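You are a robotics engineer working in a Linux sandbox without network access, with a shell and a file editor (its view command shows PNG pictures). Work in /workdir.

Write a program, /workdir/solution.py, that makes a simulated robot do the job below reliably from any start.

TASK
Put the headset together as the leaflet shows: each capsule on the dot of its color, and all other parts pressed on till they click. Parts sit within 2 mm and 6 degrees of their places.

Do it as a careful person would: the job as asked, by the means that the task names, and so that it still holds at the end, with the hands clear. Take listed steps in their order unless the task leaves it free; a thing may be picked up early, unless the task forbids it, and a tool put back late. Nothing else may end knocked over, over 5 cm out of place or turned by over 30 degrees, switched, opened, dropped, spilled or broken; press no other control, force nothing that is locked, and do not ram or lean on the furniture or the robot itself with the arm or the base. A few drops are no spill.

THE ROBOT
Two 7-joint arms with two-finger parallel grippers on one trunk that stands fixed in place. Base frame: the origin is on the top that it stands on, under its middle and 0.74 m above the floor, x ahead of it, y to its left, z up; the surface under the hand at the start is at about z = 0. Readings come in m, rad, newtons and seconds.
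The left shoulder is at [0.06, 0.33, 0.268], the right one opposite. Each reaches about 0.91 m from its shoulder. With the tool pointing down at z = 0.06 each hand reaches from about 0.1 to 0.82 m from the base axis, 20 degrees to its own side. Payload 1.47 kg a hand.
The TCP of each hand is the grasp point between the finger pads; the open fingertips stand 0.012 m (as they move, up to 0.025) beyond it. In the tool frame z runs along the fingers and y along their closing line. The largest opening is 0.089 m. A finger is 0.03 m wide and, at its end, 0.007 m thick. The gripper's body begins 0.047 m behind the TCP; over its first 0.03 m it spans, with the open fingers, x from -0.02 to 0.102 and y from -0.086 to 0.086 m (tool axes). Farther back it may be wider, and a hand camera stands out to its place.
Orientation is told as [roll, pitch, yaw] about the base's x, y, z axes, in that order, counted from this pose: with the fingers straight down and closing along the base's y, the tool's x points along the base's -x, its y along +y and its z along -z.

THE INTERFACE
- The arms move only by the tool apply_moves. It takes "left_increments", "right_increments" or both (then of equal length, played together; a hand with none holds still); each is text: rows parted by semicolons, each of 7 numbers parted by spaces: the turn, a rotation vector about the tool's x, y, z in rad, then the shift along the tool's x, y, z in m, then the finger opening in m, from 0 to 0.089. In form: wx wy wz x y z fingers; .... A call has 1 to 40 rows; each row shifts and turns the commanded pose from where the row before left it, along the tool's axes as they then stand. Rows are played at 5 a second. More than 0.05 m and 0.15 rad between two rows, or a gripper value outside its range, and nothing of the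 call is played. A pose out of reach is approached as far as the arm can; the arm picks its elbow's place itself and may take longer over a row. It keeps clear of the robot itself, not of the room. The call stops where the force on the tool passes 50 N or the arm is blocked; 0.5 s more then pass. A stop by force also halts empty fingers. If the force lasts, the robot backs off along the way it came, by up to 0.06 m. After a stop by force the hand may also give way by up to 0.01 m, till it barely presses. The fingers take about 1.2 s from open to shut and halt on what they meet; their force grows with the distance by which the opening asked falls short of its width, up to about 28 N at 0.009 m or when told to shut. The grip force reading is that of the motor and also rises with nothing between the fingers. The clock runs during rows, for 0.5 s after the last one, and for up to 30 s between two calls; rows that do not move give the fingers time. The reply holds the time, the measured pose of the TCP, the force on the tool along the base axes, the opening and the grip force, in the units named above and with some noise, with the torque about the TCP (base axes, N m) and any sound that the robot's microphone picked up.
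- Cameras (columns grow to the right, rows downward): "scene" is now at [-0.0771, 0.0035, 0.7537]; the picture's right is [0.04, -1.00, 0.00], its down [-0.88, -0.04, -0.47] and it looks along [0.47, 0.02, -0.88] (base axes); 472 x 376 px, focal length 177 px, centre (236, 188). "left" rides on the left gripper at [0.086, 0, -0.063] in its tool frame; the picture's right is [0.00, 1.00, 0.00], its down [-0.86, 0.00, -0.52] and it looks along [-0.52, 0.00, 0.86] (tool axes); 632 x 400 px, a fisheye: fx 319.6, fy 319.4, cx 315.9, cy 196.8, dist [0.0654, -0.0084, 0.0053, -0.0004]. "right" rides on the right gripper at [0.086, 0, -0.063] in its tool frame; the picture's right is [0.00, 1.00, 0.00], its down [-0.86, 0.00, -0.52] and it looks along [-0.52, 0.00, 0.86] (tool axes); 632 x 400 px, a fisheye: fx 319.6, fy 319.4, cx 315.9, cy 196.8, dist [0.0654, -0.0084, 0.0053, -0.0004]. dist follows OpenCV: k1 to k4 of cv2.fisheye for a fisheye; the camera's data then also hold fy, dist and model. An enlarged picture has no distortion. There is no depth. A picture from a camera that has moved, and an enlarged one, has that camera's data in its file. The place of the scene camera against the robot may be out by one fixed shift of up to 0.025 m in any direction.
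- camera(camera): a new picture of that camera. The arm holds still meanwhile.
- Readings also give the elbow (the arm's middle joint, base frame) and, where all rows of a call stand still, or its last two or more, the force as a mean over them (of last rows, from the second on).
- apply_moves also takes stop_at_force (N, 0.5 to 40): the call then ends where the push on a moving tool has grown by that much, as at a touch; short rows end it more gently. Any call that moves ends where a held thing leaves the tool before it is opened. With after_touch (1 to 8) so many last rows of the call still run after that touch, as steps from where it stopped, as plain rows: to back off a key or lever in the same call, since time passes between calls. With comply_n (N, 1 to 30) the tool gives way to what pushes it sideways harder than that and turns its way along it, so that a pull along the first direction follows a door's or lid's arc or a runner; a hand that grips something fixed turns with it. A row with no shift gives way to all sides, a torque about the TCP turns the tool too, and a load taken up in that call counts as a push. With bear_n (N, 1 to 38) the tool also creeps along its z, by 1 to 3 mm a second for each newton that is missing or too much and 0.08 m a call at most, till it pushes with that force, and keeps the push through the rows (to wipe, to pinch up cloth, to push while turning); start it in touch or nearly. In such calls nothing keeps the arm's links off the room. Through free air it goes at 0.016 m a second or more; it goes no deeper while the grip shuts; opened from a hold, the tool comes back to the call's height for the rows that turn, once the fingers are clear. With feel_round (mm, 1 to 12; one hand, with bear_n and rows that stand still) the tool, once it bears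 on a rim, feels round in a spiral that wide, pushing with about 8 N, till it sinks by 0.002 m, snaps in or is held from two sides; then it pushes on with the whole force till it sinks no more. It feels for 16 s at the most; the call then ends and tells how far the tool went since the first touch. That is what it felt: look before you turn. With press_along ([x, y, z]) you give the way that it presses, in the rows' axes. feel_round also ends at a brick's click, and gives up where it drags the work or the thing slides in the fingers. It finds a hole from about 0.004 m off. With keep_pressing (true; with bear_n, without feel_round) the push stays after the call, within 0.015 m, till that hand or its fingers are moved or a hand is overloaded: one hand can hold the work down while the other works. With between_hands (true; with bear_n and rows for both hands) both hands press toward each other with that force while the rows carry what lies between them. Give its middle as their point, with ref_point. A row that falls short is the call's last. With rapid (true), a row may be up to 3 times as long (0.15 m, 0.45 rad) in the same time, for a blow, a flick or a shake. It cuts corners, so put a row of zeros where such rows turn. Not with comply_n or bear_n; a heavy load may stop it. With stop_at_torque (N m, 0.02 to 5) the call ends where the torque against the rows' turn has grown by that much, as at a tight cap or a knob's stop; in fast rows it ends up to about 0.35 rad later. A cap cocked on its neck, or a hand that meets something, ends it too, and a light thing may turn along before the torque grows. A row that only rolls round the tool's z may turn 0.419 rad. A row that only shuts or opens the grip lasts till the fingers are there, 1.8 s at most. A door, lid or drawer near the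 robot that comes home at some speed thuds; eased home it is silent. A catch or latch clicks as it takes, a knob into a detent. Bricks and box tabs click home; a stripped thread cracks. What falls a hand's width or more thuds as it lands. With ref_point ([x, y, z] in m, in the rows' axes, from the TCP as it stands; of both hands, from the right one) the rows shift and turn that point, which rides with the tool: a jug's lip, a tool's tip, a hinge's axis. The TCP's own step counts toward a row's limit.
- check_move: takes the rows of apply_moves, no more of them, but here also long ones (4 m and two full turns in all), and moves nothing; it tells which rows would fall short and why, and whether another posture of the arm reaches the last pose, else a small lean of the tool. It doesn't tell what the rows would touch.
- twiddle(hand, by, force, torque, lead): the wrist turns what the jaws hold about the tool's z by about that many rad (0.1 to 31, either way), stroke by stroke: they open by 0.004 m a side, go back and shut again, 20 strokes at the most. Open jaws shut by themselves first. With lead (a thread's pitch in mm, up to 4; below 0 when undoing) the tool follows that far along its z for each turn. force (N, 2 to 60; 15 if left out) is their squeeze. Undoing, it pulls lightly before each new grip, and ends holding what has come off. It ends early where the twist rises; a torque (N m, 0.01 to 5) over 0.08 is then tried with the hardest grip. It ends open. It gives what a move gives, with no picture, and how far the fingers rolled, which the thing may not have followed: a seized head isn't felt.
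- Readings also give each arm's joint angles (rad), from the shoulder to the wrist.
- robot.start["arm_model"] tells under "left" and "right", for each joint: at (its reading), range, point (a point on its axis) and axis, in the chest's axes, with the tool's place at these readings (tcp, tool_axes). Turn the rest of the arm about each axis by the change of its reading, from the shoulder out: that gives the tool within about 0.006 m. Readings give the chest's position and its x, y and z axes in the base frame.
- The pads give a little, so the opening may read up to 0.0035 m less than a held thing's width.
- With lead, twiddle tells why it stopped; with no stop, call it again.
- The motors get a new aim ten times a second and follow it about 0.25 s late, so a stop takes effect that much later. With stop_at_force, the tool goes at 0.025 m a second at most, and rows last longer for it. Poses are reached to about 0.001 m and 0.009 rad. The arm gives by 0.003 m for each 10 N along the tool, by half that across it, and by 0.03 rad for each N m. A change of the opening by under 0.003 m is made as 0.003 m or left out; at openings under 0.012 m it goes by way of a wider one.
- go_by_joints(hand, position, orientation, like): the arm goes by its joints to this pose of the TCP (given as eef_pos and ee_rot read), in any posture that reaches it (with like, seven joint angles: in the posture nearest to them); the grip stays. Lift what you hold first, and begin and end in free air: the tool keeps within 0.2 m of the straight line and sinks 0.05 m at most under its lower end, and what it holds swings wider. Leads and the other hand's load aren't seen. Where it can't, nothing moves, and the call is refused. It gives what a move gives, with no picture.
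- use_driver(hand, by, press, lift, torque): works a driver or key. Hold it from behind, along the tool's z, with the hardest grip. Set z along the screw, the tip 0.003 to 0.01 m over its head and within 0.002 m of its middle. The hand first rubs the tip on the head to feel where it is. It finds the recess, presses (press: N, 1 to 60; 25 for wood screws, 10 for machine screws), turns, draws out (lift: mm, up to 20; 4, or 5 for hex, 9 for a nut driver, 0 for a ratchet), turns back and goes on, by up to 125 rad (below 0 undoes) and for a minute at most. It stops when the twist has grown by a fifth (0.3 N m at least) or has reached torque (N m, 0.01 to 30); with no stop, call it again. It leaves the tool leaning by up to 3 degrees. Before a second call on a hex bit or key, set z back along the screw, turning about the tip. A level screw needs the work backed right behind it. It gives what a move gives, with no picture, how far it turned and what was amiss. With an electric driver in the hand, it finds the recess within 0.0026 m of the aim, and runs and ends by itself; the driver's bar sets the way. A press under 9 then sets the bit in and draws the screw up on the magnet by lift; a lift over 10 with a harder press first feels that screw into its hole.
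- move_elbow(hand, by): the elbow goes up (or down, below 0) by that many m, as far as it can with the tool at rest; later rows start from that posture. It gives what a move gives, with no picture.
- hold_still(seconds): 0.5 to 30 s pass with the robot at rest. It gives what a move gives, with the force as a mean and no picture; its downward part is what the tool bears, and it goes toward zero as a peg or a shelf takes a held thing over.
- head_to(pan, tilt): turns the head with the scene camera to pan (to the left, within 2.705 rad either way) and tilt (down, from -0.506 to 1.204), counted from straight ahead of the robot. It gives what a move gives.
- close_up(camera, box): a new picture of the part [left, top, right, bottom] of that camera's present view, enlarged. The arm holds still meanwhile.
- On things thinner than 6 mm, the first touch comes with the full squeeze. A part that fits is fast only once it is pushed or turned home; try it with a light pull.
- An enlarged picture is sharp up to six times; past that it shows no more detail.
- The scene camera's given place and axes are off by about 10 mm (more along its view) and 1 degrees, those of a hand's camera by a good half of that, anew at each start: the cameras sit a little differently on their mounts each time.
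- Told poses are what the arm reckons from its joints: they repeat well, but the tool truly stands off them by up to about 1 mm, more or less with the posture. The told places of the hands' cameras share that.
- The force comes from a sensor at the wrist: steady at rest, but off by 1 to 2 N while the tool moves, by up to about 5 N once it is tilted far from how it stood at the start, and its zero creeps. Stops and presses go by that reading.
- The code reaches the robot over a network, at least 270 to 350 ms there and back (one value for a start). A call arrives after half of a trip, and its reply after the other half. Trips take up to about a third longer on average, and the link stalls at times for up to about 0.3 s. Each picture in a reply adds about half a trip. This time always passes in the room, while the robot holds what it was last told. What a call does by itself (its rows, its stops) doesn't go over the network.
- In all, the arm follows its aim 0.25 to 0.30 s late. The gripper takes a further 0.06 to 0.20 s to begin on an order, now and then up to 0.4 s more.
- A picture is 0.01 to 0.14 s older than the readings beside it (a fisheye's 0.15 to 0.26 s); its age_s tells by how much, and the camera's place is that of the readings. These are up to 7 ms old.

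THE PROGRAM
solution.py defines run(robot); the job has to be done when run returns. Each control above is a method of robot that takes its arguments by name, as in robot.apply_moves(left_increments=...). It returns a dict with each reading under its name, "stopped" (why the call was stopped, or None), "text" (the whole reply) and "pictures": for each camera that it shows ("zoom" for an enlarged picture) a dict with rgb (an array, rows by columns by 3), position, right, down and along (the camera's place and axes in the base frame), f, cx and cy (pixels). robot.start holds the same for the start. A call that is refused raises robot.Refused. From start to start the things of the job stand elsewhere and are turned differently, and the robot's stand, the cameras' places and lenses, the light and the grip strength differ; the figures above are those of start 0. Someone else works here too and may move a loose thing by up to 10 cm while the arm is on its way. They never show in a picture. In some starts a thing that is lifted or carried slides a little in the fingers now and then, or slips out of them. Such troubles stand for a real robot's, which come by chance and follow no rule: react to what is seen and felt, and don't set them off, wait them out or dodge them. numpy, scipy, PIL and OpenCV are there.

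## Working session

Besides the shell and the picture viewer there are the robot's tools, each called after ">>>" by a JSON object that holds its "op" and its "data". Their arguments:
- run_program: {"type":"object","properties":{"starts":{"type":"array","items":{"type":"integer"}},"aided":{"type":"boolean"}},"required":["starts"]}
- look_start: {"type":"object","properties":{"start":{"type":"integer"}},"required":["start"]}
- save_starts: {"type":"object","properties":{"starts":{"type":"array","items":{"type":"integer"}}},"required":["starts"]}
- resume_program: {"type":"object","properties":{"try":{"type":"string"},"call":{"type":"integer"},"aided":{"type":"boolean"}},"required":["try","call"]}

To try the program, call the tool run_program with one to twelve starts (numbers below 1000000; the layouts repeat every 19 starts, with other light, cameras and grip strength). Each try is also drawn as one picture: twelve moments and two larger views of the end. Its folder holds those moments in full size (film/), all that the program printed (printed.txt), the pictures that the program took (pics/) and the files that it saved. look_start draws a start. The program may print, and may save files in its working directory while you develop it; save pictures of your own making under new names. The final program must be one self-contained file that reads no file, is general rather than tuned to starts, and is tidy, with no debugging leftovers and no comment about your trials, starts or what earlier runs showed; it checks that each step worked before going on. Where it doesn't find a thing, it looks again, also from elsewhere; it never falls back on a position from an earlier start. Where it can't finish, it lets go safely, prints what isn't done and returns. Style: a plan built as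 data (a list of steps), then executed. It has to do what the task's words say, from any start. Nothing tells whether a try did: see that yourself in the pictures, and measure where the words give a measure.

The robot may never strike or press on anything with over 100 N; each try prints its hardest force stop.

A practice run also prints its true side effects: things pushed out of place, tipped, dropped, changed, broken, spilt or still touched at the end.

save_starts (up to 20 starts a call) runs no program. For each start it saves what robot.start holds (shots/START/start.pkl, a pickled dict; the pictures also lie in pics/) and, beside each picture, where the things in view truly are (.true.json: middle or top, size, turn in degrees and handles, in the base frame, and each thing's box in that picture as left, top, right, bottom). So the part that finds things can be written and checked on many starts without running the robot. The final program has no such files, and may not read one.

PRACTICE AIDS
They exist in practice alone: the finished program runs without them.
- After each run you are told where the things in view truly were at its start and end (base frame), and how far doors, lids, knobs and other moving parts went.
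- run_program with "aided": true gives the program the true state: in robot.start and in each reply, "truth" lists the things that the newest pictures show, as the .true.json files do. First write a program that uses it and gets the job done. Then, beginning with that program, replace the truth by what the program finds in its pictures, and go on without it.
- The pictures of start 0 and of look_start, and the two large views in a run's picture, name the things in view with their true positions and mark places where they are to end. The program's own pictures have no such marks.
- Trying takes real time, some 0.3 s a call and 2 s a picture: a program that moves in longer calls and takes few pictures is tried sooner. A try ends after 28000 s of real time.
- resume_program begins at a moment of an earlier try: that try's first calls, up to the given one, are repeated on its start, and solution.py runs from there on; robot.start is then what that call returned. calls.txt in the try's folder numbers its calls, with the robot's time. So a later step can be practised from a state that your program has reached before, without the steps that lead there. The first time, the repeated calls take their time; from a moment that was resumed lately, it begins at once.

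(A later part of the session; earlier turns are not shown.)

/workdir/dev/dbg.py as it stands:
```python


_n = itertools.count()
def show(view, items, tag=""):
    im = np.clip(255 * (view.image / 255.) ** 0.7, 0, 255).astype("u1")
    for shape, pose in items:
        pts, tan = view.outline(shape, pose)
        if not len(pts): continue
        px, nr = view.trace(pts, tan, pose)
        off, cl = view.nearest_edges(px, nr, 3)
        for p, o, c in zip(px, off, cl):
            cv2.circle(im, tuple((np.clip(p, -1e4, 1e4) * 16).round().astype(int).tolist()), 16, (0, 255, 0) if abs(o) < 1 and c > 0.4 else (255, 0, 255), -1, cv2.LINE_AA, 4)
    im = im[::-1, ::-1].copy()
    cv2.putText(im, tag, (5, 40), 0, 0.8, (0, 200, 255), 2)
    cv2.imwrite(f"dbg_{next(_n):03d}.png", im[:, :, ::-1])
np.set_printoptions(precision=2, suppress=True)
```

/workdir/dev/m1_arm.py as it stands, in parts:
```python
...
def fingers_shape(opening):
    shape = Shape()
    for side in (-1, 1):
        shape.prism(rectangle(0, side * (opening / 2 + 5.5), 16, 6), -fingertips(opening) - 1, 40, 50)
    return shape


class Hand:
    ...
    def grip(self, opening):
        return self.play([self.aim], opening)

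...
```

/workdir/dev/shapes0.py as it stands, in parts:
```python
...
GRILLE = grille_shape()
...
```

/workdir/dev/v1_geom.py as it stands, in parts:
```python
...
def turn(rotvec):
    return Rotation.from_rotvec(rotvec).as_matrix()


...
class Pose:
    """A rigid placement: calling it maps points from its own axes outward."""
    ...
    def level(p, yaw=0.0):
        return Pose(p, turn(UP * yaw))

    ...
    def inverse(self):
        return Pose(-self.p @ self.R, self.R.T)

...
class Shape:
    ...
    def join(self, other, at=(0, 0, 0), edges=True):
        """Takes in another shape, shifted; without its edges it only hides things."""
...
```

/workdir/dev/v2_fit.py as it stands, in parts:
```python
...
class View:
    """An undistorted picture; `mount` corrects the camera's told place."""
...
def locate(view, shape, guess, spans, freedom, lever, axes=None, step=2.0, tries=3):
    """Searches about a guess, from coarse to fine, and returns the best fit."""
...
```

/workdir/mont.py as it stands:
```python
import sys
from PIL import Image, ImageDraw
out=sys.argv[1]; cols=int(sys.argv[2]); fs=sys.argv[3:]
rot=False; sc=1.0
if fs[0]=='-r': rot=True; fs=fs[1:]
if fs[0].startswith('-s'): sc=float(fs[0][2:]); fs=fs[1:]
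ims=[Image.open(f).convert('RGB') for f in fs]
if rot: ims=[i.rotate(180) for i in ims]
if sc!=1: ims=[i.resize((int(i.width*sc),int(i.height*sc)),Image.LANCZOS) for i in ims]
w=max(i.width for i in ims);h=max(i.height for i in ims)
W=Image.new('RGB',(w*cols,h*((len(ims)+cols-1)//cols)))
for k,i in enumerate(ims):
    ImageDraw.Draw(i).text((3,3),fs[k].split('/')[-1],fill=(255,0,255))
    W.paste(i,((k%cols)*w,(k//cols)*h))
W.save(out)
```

```bash
cd /workdir; d=$(ls -d runs/* | tail -1); echo $d; ls $d $d/pics | tr '\n' ' '; cat $d/printed.txt | cut -c1-330
```

```text
runs/007_start0
runs/007_start0: calls.txt dbg_000.png dbg_001.png dbg_002.png dbg_003.png dbg_004.png dbg_005.png dbg_006.png dbg_007.png dbg_008.png dbg_009.png dbg_010.png film film.png pics printed.txt solution.py  runs/007_start0/pics: 000_left.json 000_left.png 000_right.json 000_right.png 000_scene.json 000_scene.png 004_zoom.json 004_zoom.png 009_zoom.json 009_zoom.png 011_zoom.json 011_zoom.png 012_zoom.json 012_zoom.png 015_zoom.json 015_zoom.png 020_zoom.json 020_zoom.png 023_zoom.json 023_zoom.png 028_zoom.json 028_zoom.png 033_zoom.json 033_zoom.png 037_zoom.json 037_zoom.png 038_zoom.json 038_zoom.png 048_zoom.json 048_zoom.png 052_zoom.json 052_zoom.png 054_zoom.json 054_zoom.png 059_zoom.json 059_zoom.png 065_zoom.json 065_zoom.png 069_zoom.json 069_zoom.png   2.4 right p[ 330.1 -420.1  330.1] err[ 0.1 -0.1  0.1] tilt0.006 F[ 0.1 -0.3  0.1] T[0.04 0.02 0.01] w88.9 g0.0 
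  6.3 left p[256.7 235.6  75.2] err[ 1.2 -0.8  0.2] tilt0.005 F[0.  0.1 0. ] T[-0.02  0.01  0.  ] w43.7 g0.0 
part [255.68 236.37   0.17] 2.8803683005146477e-12 0.8778195255761387 306
  8.3 left p[256.1 235.8  35.3] err[ 0.4 -0.6  0.2] tilt0.003 F[0.1 0.  0. ] T[0.   0.01 0.01] w43.7 g0.1 
  10.0 left p[256.  235.8  35.4] err[ 0.3 -0.6  0.3] tilt0.003 F[-0.1  0.   0.4] T[0.01 0.   0.01] w28.1 g27.8 
  11.3 left p[256.2 236.6  95.4] err[0.5 0.2 0.3] tilt0.002 F[ 0.4 -0.1 -0.1] T[0.01 0.05 0.  ] w28.1 g28.0 
held [ -0.07   0.71 -35.4 ] -> [  0.1   -0.37 -35.21] [  0.09   0.04 -17.19] 0.7889633166631475 272
  15.4 left p[372.2 -40.5  75.5] err[-0.4  0.9  0.5] tilt0.004 F[ 0.1  0.2 -0.1] T[-0.03  0.02  0.  ] w28.1 g28.0 
frame [331.62   8.77   0.06] -1.5563435697337673 0.8771006373906117 561
held [  0.1   -0.37 -35.21] -> [  0.11  -0.01 -35.55] [  0.    -0.03 -17.19] 0.8098982779834843 267
goal [332.24 -41.21  40.71]
  19.4 left p[332.  -41.1  53. ] err[-0.2  0.1  0.3] tilt0.003 F[0.1 0.2 0. ] T[-0.03  0.01  0.01] w28.1 g27.8 
  23.3 left p[332.2 -41.3  40.5] err[-0.  -0.1  1.8] tilt0.003 F[0.2 0.1 0.6] T[-0.01  0.03  0.01] w28.1 g28.1 {'stop_at_force': 4} stopped in row 10 (left hand): the force on the tool changed by as much as was asked; the commanded pose now lies on the row's line, as far along as the tool got
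  24.8 left p[332.1 -41.2  40.4] err[-0.1  0.1 -0.1] tilt0.003 F[0.2 0.  0.2] T[-0.01  0.03  0.01] w41.7 g0.0 
  26.1 left p[331.6 -41.2 100.5] err[-0.6  0.  -0.2] tilt0.002 F[ 0.5  0.  -0.1] T[0.   0.07 0.  ] w41.7 g0.1 
  29.0 left p[ 327.3 -118.3   74.8] err[ 0.3  0.2 -0.2] tilt0.003 F[0.2 0.3 0.1] T[-0.04  0.03  0.  ] w62.4 g0.1 
part [ 327.6  -118.54    0.15] 0.31186715507642065 0.7064495608450662 416
  31.0 left p[ 328.4 -117.7   29.2] err[ 0.8  0.8 -0.1] tilt0.003 F[0.4 0.  0.3] T[0.   0.07 0.  ] w62.4 g0.0 
  33.2 left p[ 328.1 -117.7   29.1] err[ 0.5  0.8 -0.2] tilt0.003 F[0.2 0.  0.6] T[-0.01  0.02  0.  ] w46.0 g26.9 
  34.7 left p[ 327.8 -118.4   89.1] err[ 0.2  0.1 -0.2] tilt0.003 F[ 0.1  0.4 -0.1] T[-0.05  0.02  0.01] w46.0 g27.2 
held [ -0.49  -0.93 -29.1 ] -> [ -0.37  -0.08 -28.99] [-0.19  0.02 17.62] 0.7483754224789346 377
  38.1 left p[299.1  50.  329.9] err[-0.9  0.  -0.1] tilt0.003 F[ 0.5  0.  -0.2] T[-0.01  0.07  0.  ] w45.2 g26.0 
  40.9 right p[ 314.8 -279.8  277.4] err[  14.8 -119.8   47.4] tilt0.795 F[-0.2 -0.5  0.1] T[ 0.06 -0.01  0.  ] w88.9 g0.0 
  42.3 right p[ 315.  -280.2  277.4] err[  15.  -120.2   47.4] tilt0.795 F[-0.1 -0.5  0.2] T[0.05 0.   0.01] w88.9 g0.0 
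  46.9 right p[ 290.7 -454.7  496. ] err[-39.3 -34.7 166. ] tilt0.702 F[ 0.4 -0.1 -0.4] T[-0.01  0.11  0.  ] w88.9 g0.0 
  49.2 left p[378.7 -41.   80.4] err[1.1 0.4 0.4] tilt0.003 F[0.2 0.1 0.4] T[-0.01  0.02  0.01] w45.2 g26.0 
frame [331.62   8.05  -0.03] -1.5565659015471298 0.5468969089174626 651
held [ -0.37  -0.08 -28.99] -> [  4.6   -1.6  -25.87] [ 0.32 -0.97 14.83] 0.262719971290164 358
goal [327.73 -40.35  34.74]
  52.8 left p[328.  -39.8  42.1] err[ 0.3  0.6 -0.6] tilt0.003 F[0.4 0.  0. ] T[-0.01  0.06  0.01] w45.2 g25.3 
  55.1 left p[328.3 -40.2  33.3] err[0.6 0.2 0.6] tilt0.003 F[0.2 0.  0.1] T[0.   0.03 0.  ] w45.2 g25.6 {'stop_at_force': 4}
  57.6 left p[329.5 -41.9  32.6] err[ 1.8 -1.5 -0.1] tilt0.007 F[-0.6  0.   6.8] T[ 0.01 -0.08  0.03] w45.2 g25.7 {'bear_n': 8}
  60.0 left p[329.8 -42.2  32.5] err[ 0.3 -0.3 -0.1] tilt0.009 F[-2.4  2.6 13.5] T[ 0.08 -0.09  0.07] w45.2 g25.4 {'bear_n': 14}
  62.5 left p[330.7 -42.9  32.6] err[ 0.9 -0.7  0.1] tilt0.012 F[-3.7  4.1 21.2] T[ 0.2  -0.12  0.09] w45.2 g25.9 {'bear_n': 20}
  65.1 left p[331.1 -43.9  32.3] err[ 0.4 -1.  -0.3] tilt0.014 F[-3.   3.7 24.3] T[ 0.27 -0.1   0.1 ] w45.2 g25.7 {'bear_n': 26}
held [  4.6   -1.6  -25.87] -> [  0.9   -0.22 -19.26] [ 0.07 -0.41 15.16] 0.611035101153454 347
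  68.0 left p[331.  -43.6  32.5] err[-0.1  0.3  0.2] tilt0.014 F[0.2 0.  0.1] T[0.   0.03 0.  ] w61.6 g0.2 
  70.1 left p[325.9 -37.   80.8] err[ -1.8   3.4 -13.9] tilt0.015 F[0.3 0.1 0. ] T[-0.01  0.04  0.  ] w61.6 g0.0 
  74.2 left p[334.  205.   62.9] err[ -1.4   3.2 -12.1] tilt0.012 F[0.2 0.  0.1] T[-0.01  0.03  0.01] w72.5 g0.0 
part [335.71 201.57  -0.95] 2.022360946320389e-13 0.372837418615863 178
  76.3 left p[333.6 204.   17.6] err[-2.1  2.4 -9.1] tilt0.011 F[-4.1 -1.3 10. ] T[0.06 0.   0.06] w73.7 g3.4 
  78.4 left p[337.1 202.4  23.4] err[ 1.4  0.8 -3.3] tilt0.000 F[-3.4 -0.3 24.5] T[-0.16  0.06  0.06] w47.6 g22.2 
  79.7 left p[333.5 205.1  73.6] err[ -2.2   3.5 -13.1] tilt0.014 F[ 0.1 -0.1 -0.4] T[0.02 0.02 0.  ] w41.3 g23.3 
held [ -1.58  -0.39 -23.4 ] -> [ -0.15   2.33 -25.38] [ -0.34  -0.23 -16.9 ] 0.2625815462924887 136
  83.8 left p[300.9  53.1 317.1] err[  0.9   3.1 -12.9] tilt0.015 F[0.3 0.1 0.1] T[-0.02  0.04  0.  ] w41.3 g22.5 
  87.7 right p[ 314.9 -280.6  277.5] err[  14.9 -120.6   47.5] tilt0.796 F[-0.4 -0.9  0.4] T[ 0.08 -0.03  0.  ] w88.9 g0.1 
  89.0 right p[ 314.8 -280.6  277.8] err[  14.8 -120.6   47.8] tilt0.793 F[-0.4 -1.   0.2] T[ 0.1  -0.04  0.01] w88.9 g0.1 
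  93.5 right p[ 290.4 -455.3  495.8] err[-39.6 -35.3 165.8] tilt0.706 F[-0.1 -0.8 -0.5] T[ 0.04  0.06 -0.04] w88.9 g0.1 
  95.8 left p[381.5 -37.3  76. ] err[ -1.1   4.1 -14. ] tilt0.015 F[0.3 0.1 0.2] T[-0.04  0.04  0.  ] w39.8 g24.8 
```

```bash
cd /workdir/runs/007_start0; python3 /workdir/mont.py /workdir/pics/m.png 4 -s0.72 dbg_00[1256789].png dbg_010.png
```

```text
(no output)
```

View /workdir/pics/m.png

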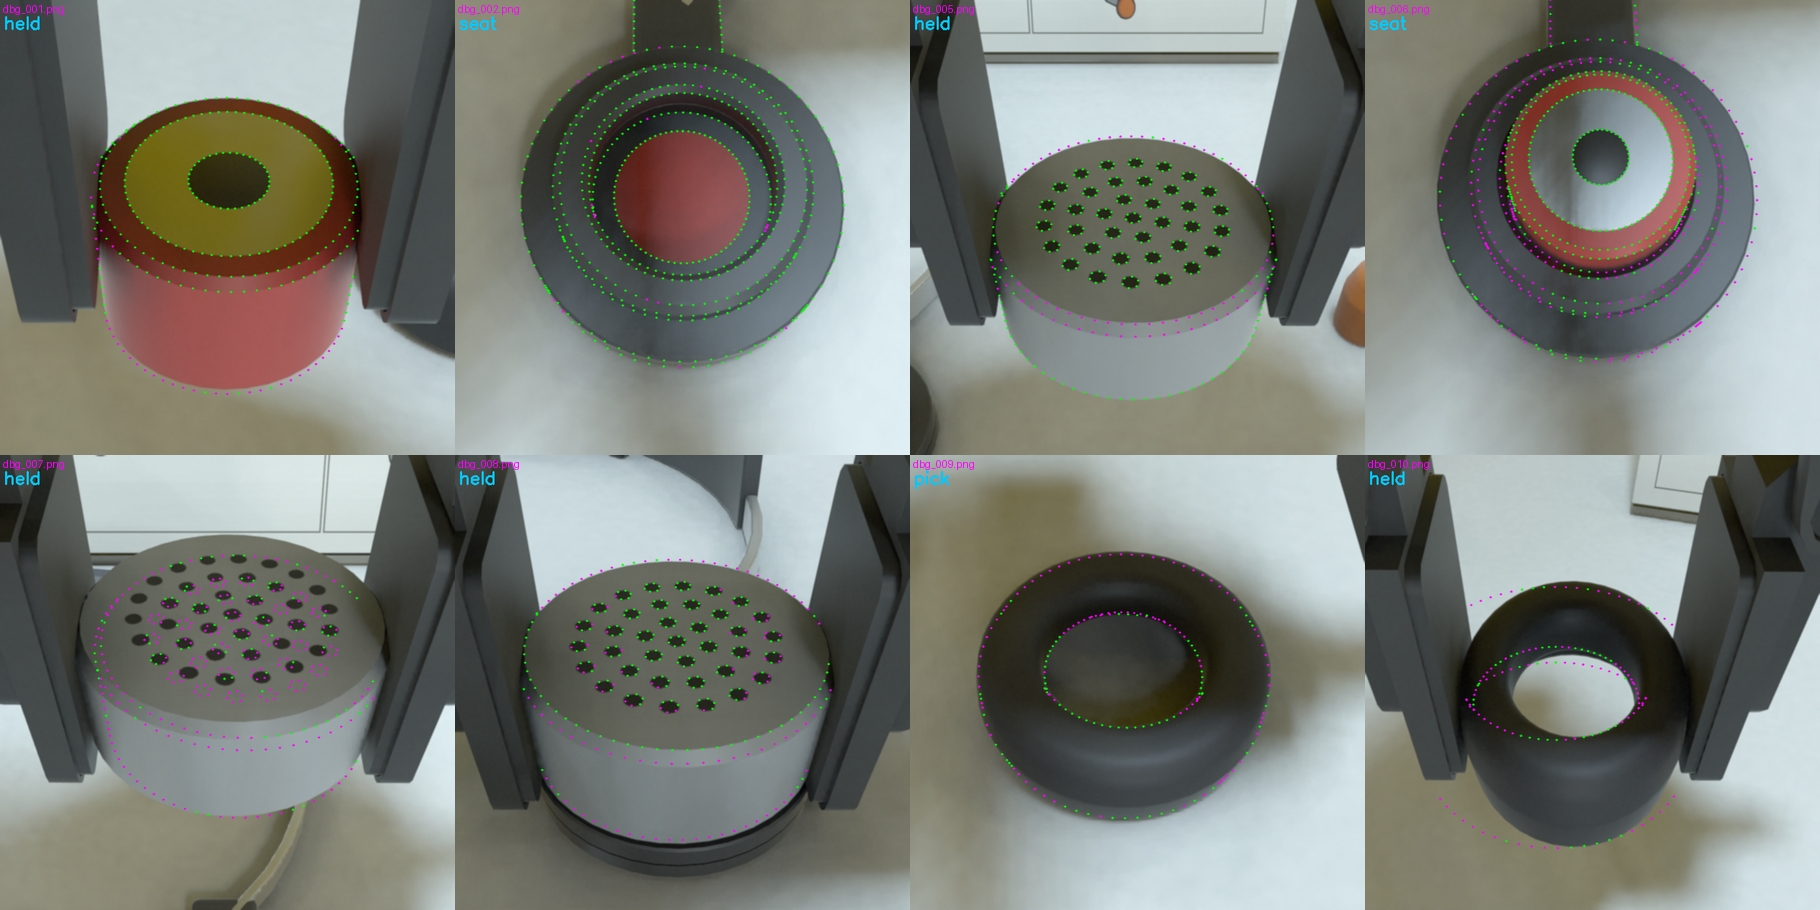

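```bash
cd /workdir
cd dev; cat > lib.py <<'E'
import json,cv2,numpy as np
def load(path):
    j=json.load(open(path+'.json'))
    for k in('position','right','down','along','dist'):
        if k in j:j[k]=np.array(j[k])
    j['rgb']=cv2.imread(path+'.png')[:,:,::-1].copy()
    return j
def use(*files,g=None):
    g={} if g is None else g
    exec(compile(''.join(open('/workdir/dev/'+f).read() for f in files),'cat','exec'),g)
    return g
E
cat > t1.py <<'E'
from lib import *
use('v1_geom.py','v2_fit.py','shapes0.py','m1_arm.py','dbg.py',g=globals())
import time
M=Pose([2.84,-1.16,13.52],turn(np.array([0.55,-0.82,-0.13])*0.01))
for n,tool in(('033',Pose([327.8,-118.4,89.1])),('052',Pose([378.7,-41,80.4])),('054',Pose([331.1,-43.9,32.3]))):
  for n in [n] if n!='052' else ['048','052']:
    v=View(load('/workdir/runs/007_start0/pics/%s_zoom'%n),M,[(fingers_shape(45),tool)])
    print(n,v.told.p-tool.p,v.f)
    t=time.time()
    f=locate(v,GRILLE,tool*Pose.level([0,0,-29],0.31),[10,0,12,0,0.45,0.3],[5,5,5,0.05,0.1,0.1],14,step=1.2)
    h=tool.inverse()*f.pose;print(n,h.p,Rotation.from_matrix(h.R).as_euler('zyx',degrees=True),f.quality,time.time()-t)
E
python3 t1.py; sed -n 14,24p ../runs/007_start0/calls.txt
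```

```text
033 [ -86.9 -238.1  177.7] 1296.6
033 [-11.4   0.  -42.8] [ -9.15 -28.43  -7.16] 0.0 1.5896902084350586
048 [-133.8   -3.4   13.6] 816.7
048 [ -9.28   0.92 -41.19] [37.49 21.45 -2.73] 0.38000202735305166 1.4376819133758545
052 [-137.2    2.8   64.4] 1279.0
052 [ -6.82   0.1  -39.86] [ -0.83 -29.85  -3.38] 0.29924200839329096 2.253840684890747
054 [-77.9 222.5  94.3] 924.6
054 [-12.3   0.  -43.7] [-12.33 -30.52  -8.72] 0.0 1.3044803142547607
14 24.8 s apply_moves
15 26.1 s apply_moves
16 26.5 s close_up
17 29.0 s apply_moves
18 29.3 s close_up
19 31.0 s apply_moves
20 33.2 s apply_moves
21 34.7 s apply_moves
22 35.0 s close_up
23 38.1 s apply_moves
24 40.9 s apply_moves
```

```bash
cd /workdir; ls; ls dev; cat dev/v1_geom.py dev/v2_fit.py
```

```text
dev
mont.py
pics
runs
shots
solution.py
start0
tab.py
xlib.py
bundle.py
dbg.py
edge.py
g1.py
g2.py
g3.py
g4.py
g5.py
lib.py
m1_arm.py
meas.py
par_all.pkl
par_frame.pkl
par_r.pkl
pm.py
shapes0.py
t1.py
v1_geom.py
v2_fit.py
x1.py
import itertools
import math
from collections import namedtuple

import cv2
import numpy as np
from scipy.optimize import least_squares
from scipy.spatial.transform import Rotation

# ----------------------------------------------------------------------------
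# Geometry (millimetres and radians throughout)
# ----------------------------------------------------------------------------

UP = np.array([0.0, 0.0, 1.0])


def unit(v):
    return v / (np.linalg.norm(v, axis=-1, keepdims=True) + 1e-12)


def wrap(angle):
    return (angle + np.pi) % (2 * np.pi) - np.pi


def turn(rotvec):
    return Rotation.from_rotvec(rotvec).as_matrix()


def radial(angles):
    return np.stack([np.cos(angles), np.sin(angles), np.zeros_like(angles)], -1)


def rectangle(x, y, half_x, half_y):
    return [(x - half_x, y - half_y), (x + half_x, y - half_y),
            (x + half_x, y + half_y), (x - half_x, y + half_y)]


def strip(line, half_width):
    """The outline of a band of even width along a polyline."""
    line = np.array(line, float)
    side = unit(np.gradient(line, axis=0))[:, ::-1] * [-half_width, half_width]
    return np.vstack([line - side, (line + side)[::-1]])


def in_polygon(polygon, x, y):
    inside = np.zeros(len(x), bool)
    for (x0, y0), (x1, y1) in zip(polygon, np.roll(polygon, -1, 0)):
        if y0 != y1:
            inside ^= ((y0 > y) != (y1 > y)) & (x < x0 + (y - y0) * (x1 - x0) / (y1 - y0))
    return inside


class Pose:
    """A rigid placement: calling it maps points from its own axes outward."""

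    def __init__(self, p=(0, 0, 0), R=None):
        self.p = np.array(p, float)
        self.R = np.eye(3) if R is None else R

    @staticmethod
    def level(p, yaw=0.0):
        return Pose(p, turn(UP * yaw))

    def __call__(self, points):
        return np.asarray(points, float) @ self.R.T + self.p

    def __mul__(self, other):
        return Pose(self(other.p), self.R @ other.R)

    def inverse(self):
        return Pose(-self.p @ self.R, self.R.T)

    def shifted(self, by):
        return Pose(self.p + by, self.R)

    def nudged(self, step, axes=None):
        """Shifted by step[:3] and turned in place by step[3:], both given in `axes`."""
        axes = np.eye(3) if axes is None else axes
        return Pose(self.p + axes @ step[:3], turn(axes @ step[3:]) @ self.R)

    @property
    def yaw(self):
        return math.atan2(self.R[1, 0] - self.R[0, 1], self.R[0, 0] + self.R[1, 1])

    @property
    def tilt(self):
        return math.acos(np.clip(self.R[2, 2], -1, 1))


class Shape:
    """Solids, and sample points on the edges that they show in a picture.

    A row of `edges` holds: point, tangent, the normals of the two faces that
    meet there, and whether it is a crease (or else shows only as an outline).
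    """

    def __init__(self):
        self.edges = np.zeros((0, 13))
        self.solids = []

    def _add(self, points, tangent, normal_a, normal_b, crease):
        columns = [np.broadcast_to(unit(np.asarray(v, float)), points.shape)
                   for v in (tangent, normal_a, normal_b)]
        flag = np.full((len(points), 1), float(crease))
        self.edges = np.vstack([self.edges, np.hstack([points, *columns, flag])])
        return self

    def line(self, a, b, normal_a=UP, normal_b=UP, crease=True, gap=1.5):
        a, b = np.array(a, float), np.array(b, float)
        count = max(1, round(np.linalg.norm(b - a) / gap))
        share = (np.arange(count)[:, None] + 0.5) / count
        return self._add(a + share * (b - a), b - a, normal_a, normal_b, crease)

    def ring(self, r, z, at=(0, 0), count=72, face_a=(0, 1), face_b=(0, 1), crease=True):
        out = radial((np.arange(count) + 0.5) * 2 * np.pi / count)
        return self._add(out * r + [*at, z], np.cross(UP, out), out * face_a[0] + UP * face_a[1],
                         out * face_b[0] + UP * face_b[1], crease)

    def lathe(self, profile, at=(0, 0), smooth=(), count=72):
        """A turned solid from its counter-clockwise (radius, height) profile."""
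        profile = np.array(profile, float)
        run = np.roll(profile, -1, 0) - profile
        face = unit(run[:, ::-1] * [1, -1])
        angles = np.arange(count) * 2 * np.pi / count
        for i, (r, z) in enumerate(profile):
            if r > 0:
                self.ring(r, z, at, count, face[i - 1], face[i], i not in smooth)
            if abs(run[i, 1]) > 2 and r + run[i, 0] > 0:
                levels = max(2, round(abs(run[i, 1]) / 1.5))
                facets = [radial(angles + s * np.pi / count) * face[i, 0] + UP * face[i, 1]
                          for s in (-1, 1)]
                for share in (np.arange(levels) + 0.5) / levels:
                    side_r, side_z = profile[i] + share * run[i]
                    self._add(radial(angles) * side_r + [*at, side_z],
                              radial(angles) * run[i, 0] + UP * run[i, 1], *facets, False)
        self.solids.append((profile, np.array(at, float), None))
        return self

    def prism(self, outline, bottom, top, gap=1.5):
        """An upright solid from its counter-clockwise outline."""
        outline = np.array(outline, float)
        following = np.roll(outline, -1, 0)
        face = unit(np.cross(np.c_[following - outline, np.zeros(len(outline))], UP))
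        for i, (a, b) in enumerate(zip(outline, following)):
            self.line([*a, top], [*b, top], face[i], UP, gap=gap)
            self.line([*a, bottom], [*b, bottom], face[i], -UP, gap=gap)
            self.line([*a, bottom], [*a, top], face[i - 1], face[i],
                      face[i - 1] @ face[i] < 0.6, gap)
        self.solids.append((outline, None, (bottom, top)))
        return self

    def join(self, other, at=(0, 0, 0), edges=True):
        """Takes in another shape, shifted; without its edges it only hides things."""
        at = np.array(at, float)
        if edges:
            self.edges = np.vstack([self.edges, other.edges + np.r_[at, np.zeros(10)]])
        for polygon, axis, span in other.solids:
            if span is None:
                self.solids.append((polygon + [0, at[2]], axis + at[:2], None))
            else:
                self.solids.append((polygon + at[:2], None, np.add(span, at[2])))
        return self

    def contains(self, points):
        inside = np.zeros(points.shape[:-1], bool)
        x, y, z = np.moveaxis(points, -1, 0)
        for polygon, axis, span in self.solids:
            if span is None:
                a, b, near = np.hypot(x - axis[0], y - axis[1]) + 1e-6, z, True
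            else:
                a, b, near = x, y, (z > span[0]) & (z < span[1])
            low, high = polygon.min(0), polygon.max(0)
            near = near & (a > low[0]) & (a < high[0]) & (b > low[1]) & (b < high[1])
            if near.any():
                inside[near] |= in_polygon(polygon, a[near], b[near])
        return inside

    def hides(self, points, eye, steps):
        rays = points[:, None] + unit(eye - points)[:, None] * steps[:, None]
        return self.contains(rays).any(1)

    def seen_from(self, eye):
        """The points and tangents of the edges that show from `eye`."""
        e = self.edges
        sight = eye - e[:, :3]
        front_a, front_b = (sight * e[:, 6:9]).sum(1) > 0, (sight * e[:, 9:12]).sum(1) > 0
        e = e[(front_a ^ front_b) | (front_a & (e[:, 12] > 0))]
        lifted = e[:, :3] + 0.15 * unit(e[:, 6:9] + e[:, 9:12])
        e = e[~self.hides(lifted, eye, np.r_[0, np.geomspace(0.4, 60, 28)])]
        return e[:, :3], e[:, 3:6]


# ----------------------------------------------------------------------------
# Pictures, and fitting a shape's edges to them
# ----------------------------------------------------------------------------

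def told_place(picture):
    axes = np.column_stack([picture["right"], picture["down"], picture["along"]])
    return Pose(np.array(picture["position"]) * 1000, Rotation.from_matrix(axes).as_matrix())


class View:
    """An undistorted picture; `mount` corrects the camera's told place."""

    def __init__(self, picture, mount=Pose(), blockers=()):
        self.told = told_place(picture)
        self.place = self.told * mount
        self.f, self.centre = picture["f"], np.array([picture["cx"], picture["cy"]])
        self.blockers = list(blockers)
        self.image = cv2.GaussianBlur(picture["rgb"].astype(np.float32), (0, 0), 1.0)
        self.size = np.array(self.image.shape[1::-1])
        gradient = sum(way * cv2.Sobel(self.image, cv2.CV_32F, dx, 1 - dx) / 8
                       for way, dx in ((1, 1), (1j, 0)))
        power = (abs(gradient) ** 2).sum(2)
        level = cv2.GaussianBlur(self.image.mean(2), (0, 0), 3) + 10
        self.grain = math.sqrt(np.percentile(power, 35))
        # The edge direction as a doubled angle, with a length that saturates with contrast.
        field = (gradient ** 2).sum(2) / (power + (0.012 * level) ** 2 + (2 * self.grain) ** 2)
        self._fields = {0: np.dstack([field.real, field.imag]).astype(np.float32)}

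    def project(self, points, place=None):
        place = place or self.place
        q = (points - place.p) @ place.R
        return q[..., :2] / np.maximum(q[..., 2:], 1) * self.f + self.centre

    def ray(self, pixel):
        return unit(self.place.R @ [*((pixel - self.centre) / self.f), 1])

    def within(self, pixels, margin=3):
        return ((pixels > margin) & (pixels < self.size - 1 - margin)).all(-1)

    def scale(self, point):
        """Pixels per millimetre at a point."""
        return self.f / max((point - self.place.p) @ self.place.R[:, 2], 1)

    def field(self, blur):
        level = max(0, round(2 * math.log2(max(blur, 1e-3))))
        if level not in self._fields:
            self._fields[level] = cv2.GaussianBlur(self._fields[0], (0, 0), 2 ** (level / 2))
        return self._fields[level]

    def colour(self, points):
        pixels = np.clip(self.project(points).round().astype(int), 0, self.size - 1)
        return np.median(self.image[pixels[:, 1], pixels[:, 0]], axis=0)

    def outline(self, shape, pose):
        """The shape's edges that nothing known hides: points and tangents, in its own axes."""
        points, tangents = shape.seen_from(pose.inverse()(self.place.p))
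        for blocker, place in self.blockers:
            into = place.inverse()
            free = ~blocker.hides(into(pose(points)), into(self.place.p), np.arange(0, 150, 2.5))
            points, tangents = points[free], tangents[free]
        return points, tangents

    def trace(self, points, tangents, pose):
        """Edge points in the picture, with the edges' unit normals."""
        pixels = self.project(pose(points))
        along = unit(self.project(pose(points + 0.1 * tangents)) - pixels)
        return pixels, along[:, ::-1] * [-1, 1]

    def nearest_edges(self, pixels, normals, reach):
        """How far along each normal the likeliest edge lies, and how clear it is (0 to 1)."""
        offsets = np.arange(-reach - 1, reach + 1.01, 0.5)
        across = pixels[:, None] + normals[:, None] * offsets[:, None]
        profile = sum(cv2.remap(self.image, (across + t * normals[:, None, ::-1] * [1, -1])
                                .astype(np.float32), None, cv2.INTER_CUBIC,
                                borderMode=cv2.BORDER_REPLICATE) for t in (-2, 0, 2)) / 3
        slope = np.linalg.norm(profile[:, 2:] - profile[:, :-2], axis=2)
        floor = (0.012 * (profile[:, 1:-1].mean(2) + 10)) ** 2 + (1.5 * self.grain) ** 2
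        clear = (slope ** 2 / (slope ** 2 + floor))[:, 1:-1]
        before, at, after = slope[:, :-2], slope[:, 1:-1], slope[:, 2:]
        clear = clear * ((at > before) & (at >= after))
        offsets = offsets[2:-2]
        best = (np.arange(len(pixels)), (clear * np.exp(-2 * (offsets / reach) ** 2)).argmax(1))
        bend = np.minimum((before - 2 * at + after)[best], -1e-6)
        return offsets[best[1]] + np.clip(0.25 * (before - after)[best] / bend, -0.5, 0.5), clear[best]


def lookup(field, pixels):
    """The field's values at pixels (any leading shape), zero outside of the picture."""
    flat = pixels.reshape(-1, pixels.shape[-2], 2).astype(np.float32)
    parts = [cv2.remap(field, flat[i:i + 30000], None, cv2.INTER_LINEAR)
             for i in range(0, len(flat), 30000)]
    return np.concatenate(parts).reshape(pixels.shape)


def agreement(view, shape, pose, shifts, blur, most=260):
    """How well the picture's edges follow the shape's, at each shift of the pose."""
    points, tangents = view.outline(shape, pose)
    if len(points) < 12:
        return np.zeros(len(shifts))
    some = np.unique(np.linspace(0, len(points) - 1, most).astype(int))
    _, normals = view.trace(points[some], tangents[some], pose)
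    doubled = np.c_[normals[:, 0] ** 2 - normals[:, 1] ** 2, 2 * normals.prod(1)]
    q = ((pose(points[some]) - view.place.p) @ view.place.R).astype(np.float32)
    q = q + (shifts @ view.place.R).astype(np.float32)[:, None]
    pixels = q[..., :2] * (view.f / np.maximum(q[..., 2:], 1)) + view.centre
    values = lookup(view.field(blur * view.scale(pose.p)), pixels)
    return values.reshape(len(shifts), -1) @ doubled.ravel() / len(some)


def search(view, shape, pose, spans, step, lever, axes=None, keep=1):
    """The best poses on a grid of +-spans about `pose` (three shifts, three turns).

    `lever` is the length by which a turn's step is matched to a shift's.
    """
    axes = np.eye(3) if axes is None else axes
    pitches = [step] * 3 + [step / lever] * 3
    ticks = [np.arange(-round(span / pitch), round(span / pitch) + 1) * pitch
             for span, pitch in zip(spans, pitches)]
    shifts = np.array(list(itertools.product(*ticks[:3]))) @ axes.T
    found = []
    for rotvec in itertools.product(*ticks[3:]):
        turned = pose.nudged(np.r_[0, 0, 0, rotvec], axes)
        scores = agreement(view, shape, turned, shifts, 0.55 * step)
        for _ in range(keep):
            best = scores.argmax()
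            found.append((scores[best], turned.shifted(shifts[best])))
            scores[np.linalg.norm(shifts - shifts[best], axis=1) < 2.5 * step] = -1
    return [pose for _, pose in sorted(found, key=lambda item: -item[0])[:keep]]


Fit = namedtuple("Fit", "pose quality count")


def refine(view, shape, pose, freedom, axes=None, reaches=(8, 5, 3, 2.5)):
    """Draws the pose onto the picture's edges; `freedom` says how far each of the six may go.

    The quality is the share of the shape's edges in view that the picture bears out.
    """
    freedom = np.maximum(freedom, 1e-6)
    total = np.zeros(6)
    for reach in reaches:
        points, tangents = view.outline(shape, pose)
        pixels, normals = view.trace(points, tangents, pose)
        inside = view.within(pixels)
        if inside.sum() < 12:
            return Fit(pose, 0.0, 0)
        points, pixels, normals = points[inside], pixels[inside], normals[inside]
        offsets, clear = view.nearest_edges(pixels, normals, reach)
        slopes = np.column_stack([
            ((view.project(pose.nudged(1e-4 * e, axes)(points)) - pixels) * normals).sum(1) / 1e-4
            for e in np.eye(6)])
        step = np.zeros(6)
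        for _ in range(6):
            weight = clear / (1 + ((offsets - slopes @ step) / (0.35 * reach)) ** 2) ** 2 / 4
            step = np.linalg.solve(slopes.T @ (slopes * weight[:, None]) + np.diag(freedom ** -2),
                                   slopes.T @ (weight * offsets) - total / freedom ** 2)
        pose, total = pose.nudged(step, axes), total + step
    miss = offsets - slopes @ step
    return Fit(pose, float(np.mean(clear * np.exp(-0.5 * (miss / 0.9) ** 2))), len(points))


def locate(view, shape, guess, spans, freedom, lever, axes=None, step=2.0, tries=3):
    """Searches about a guess, from coarse to fine, and returns the best fit."""
    fits = []
    loose = np.array(spans) > 0
    for pose in search(view, shape, guess, spans, step, lever, axes, tries):
        fine = step
        while fine * view.scale(pose.p) > 5:
            fine /= 2
            pose, = search(view, shape, pose, loose * np.repeat([3 * fine, 2 * fine / lever], 3),
                           fine, lever, axes)
        fits.append(refine(view, shape, pose, freedom, axes))
    return max(fits, key=lambda fit: fit.quality)
```

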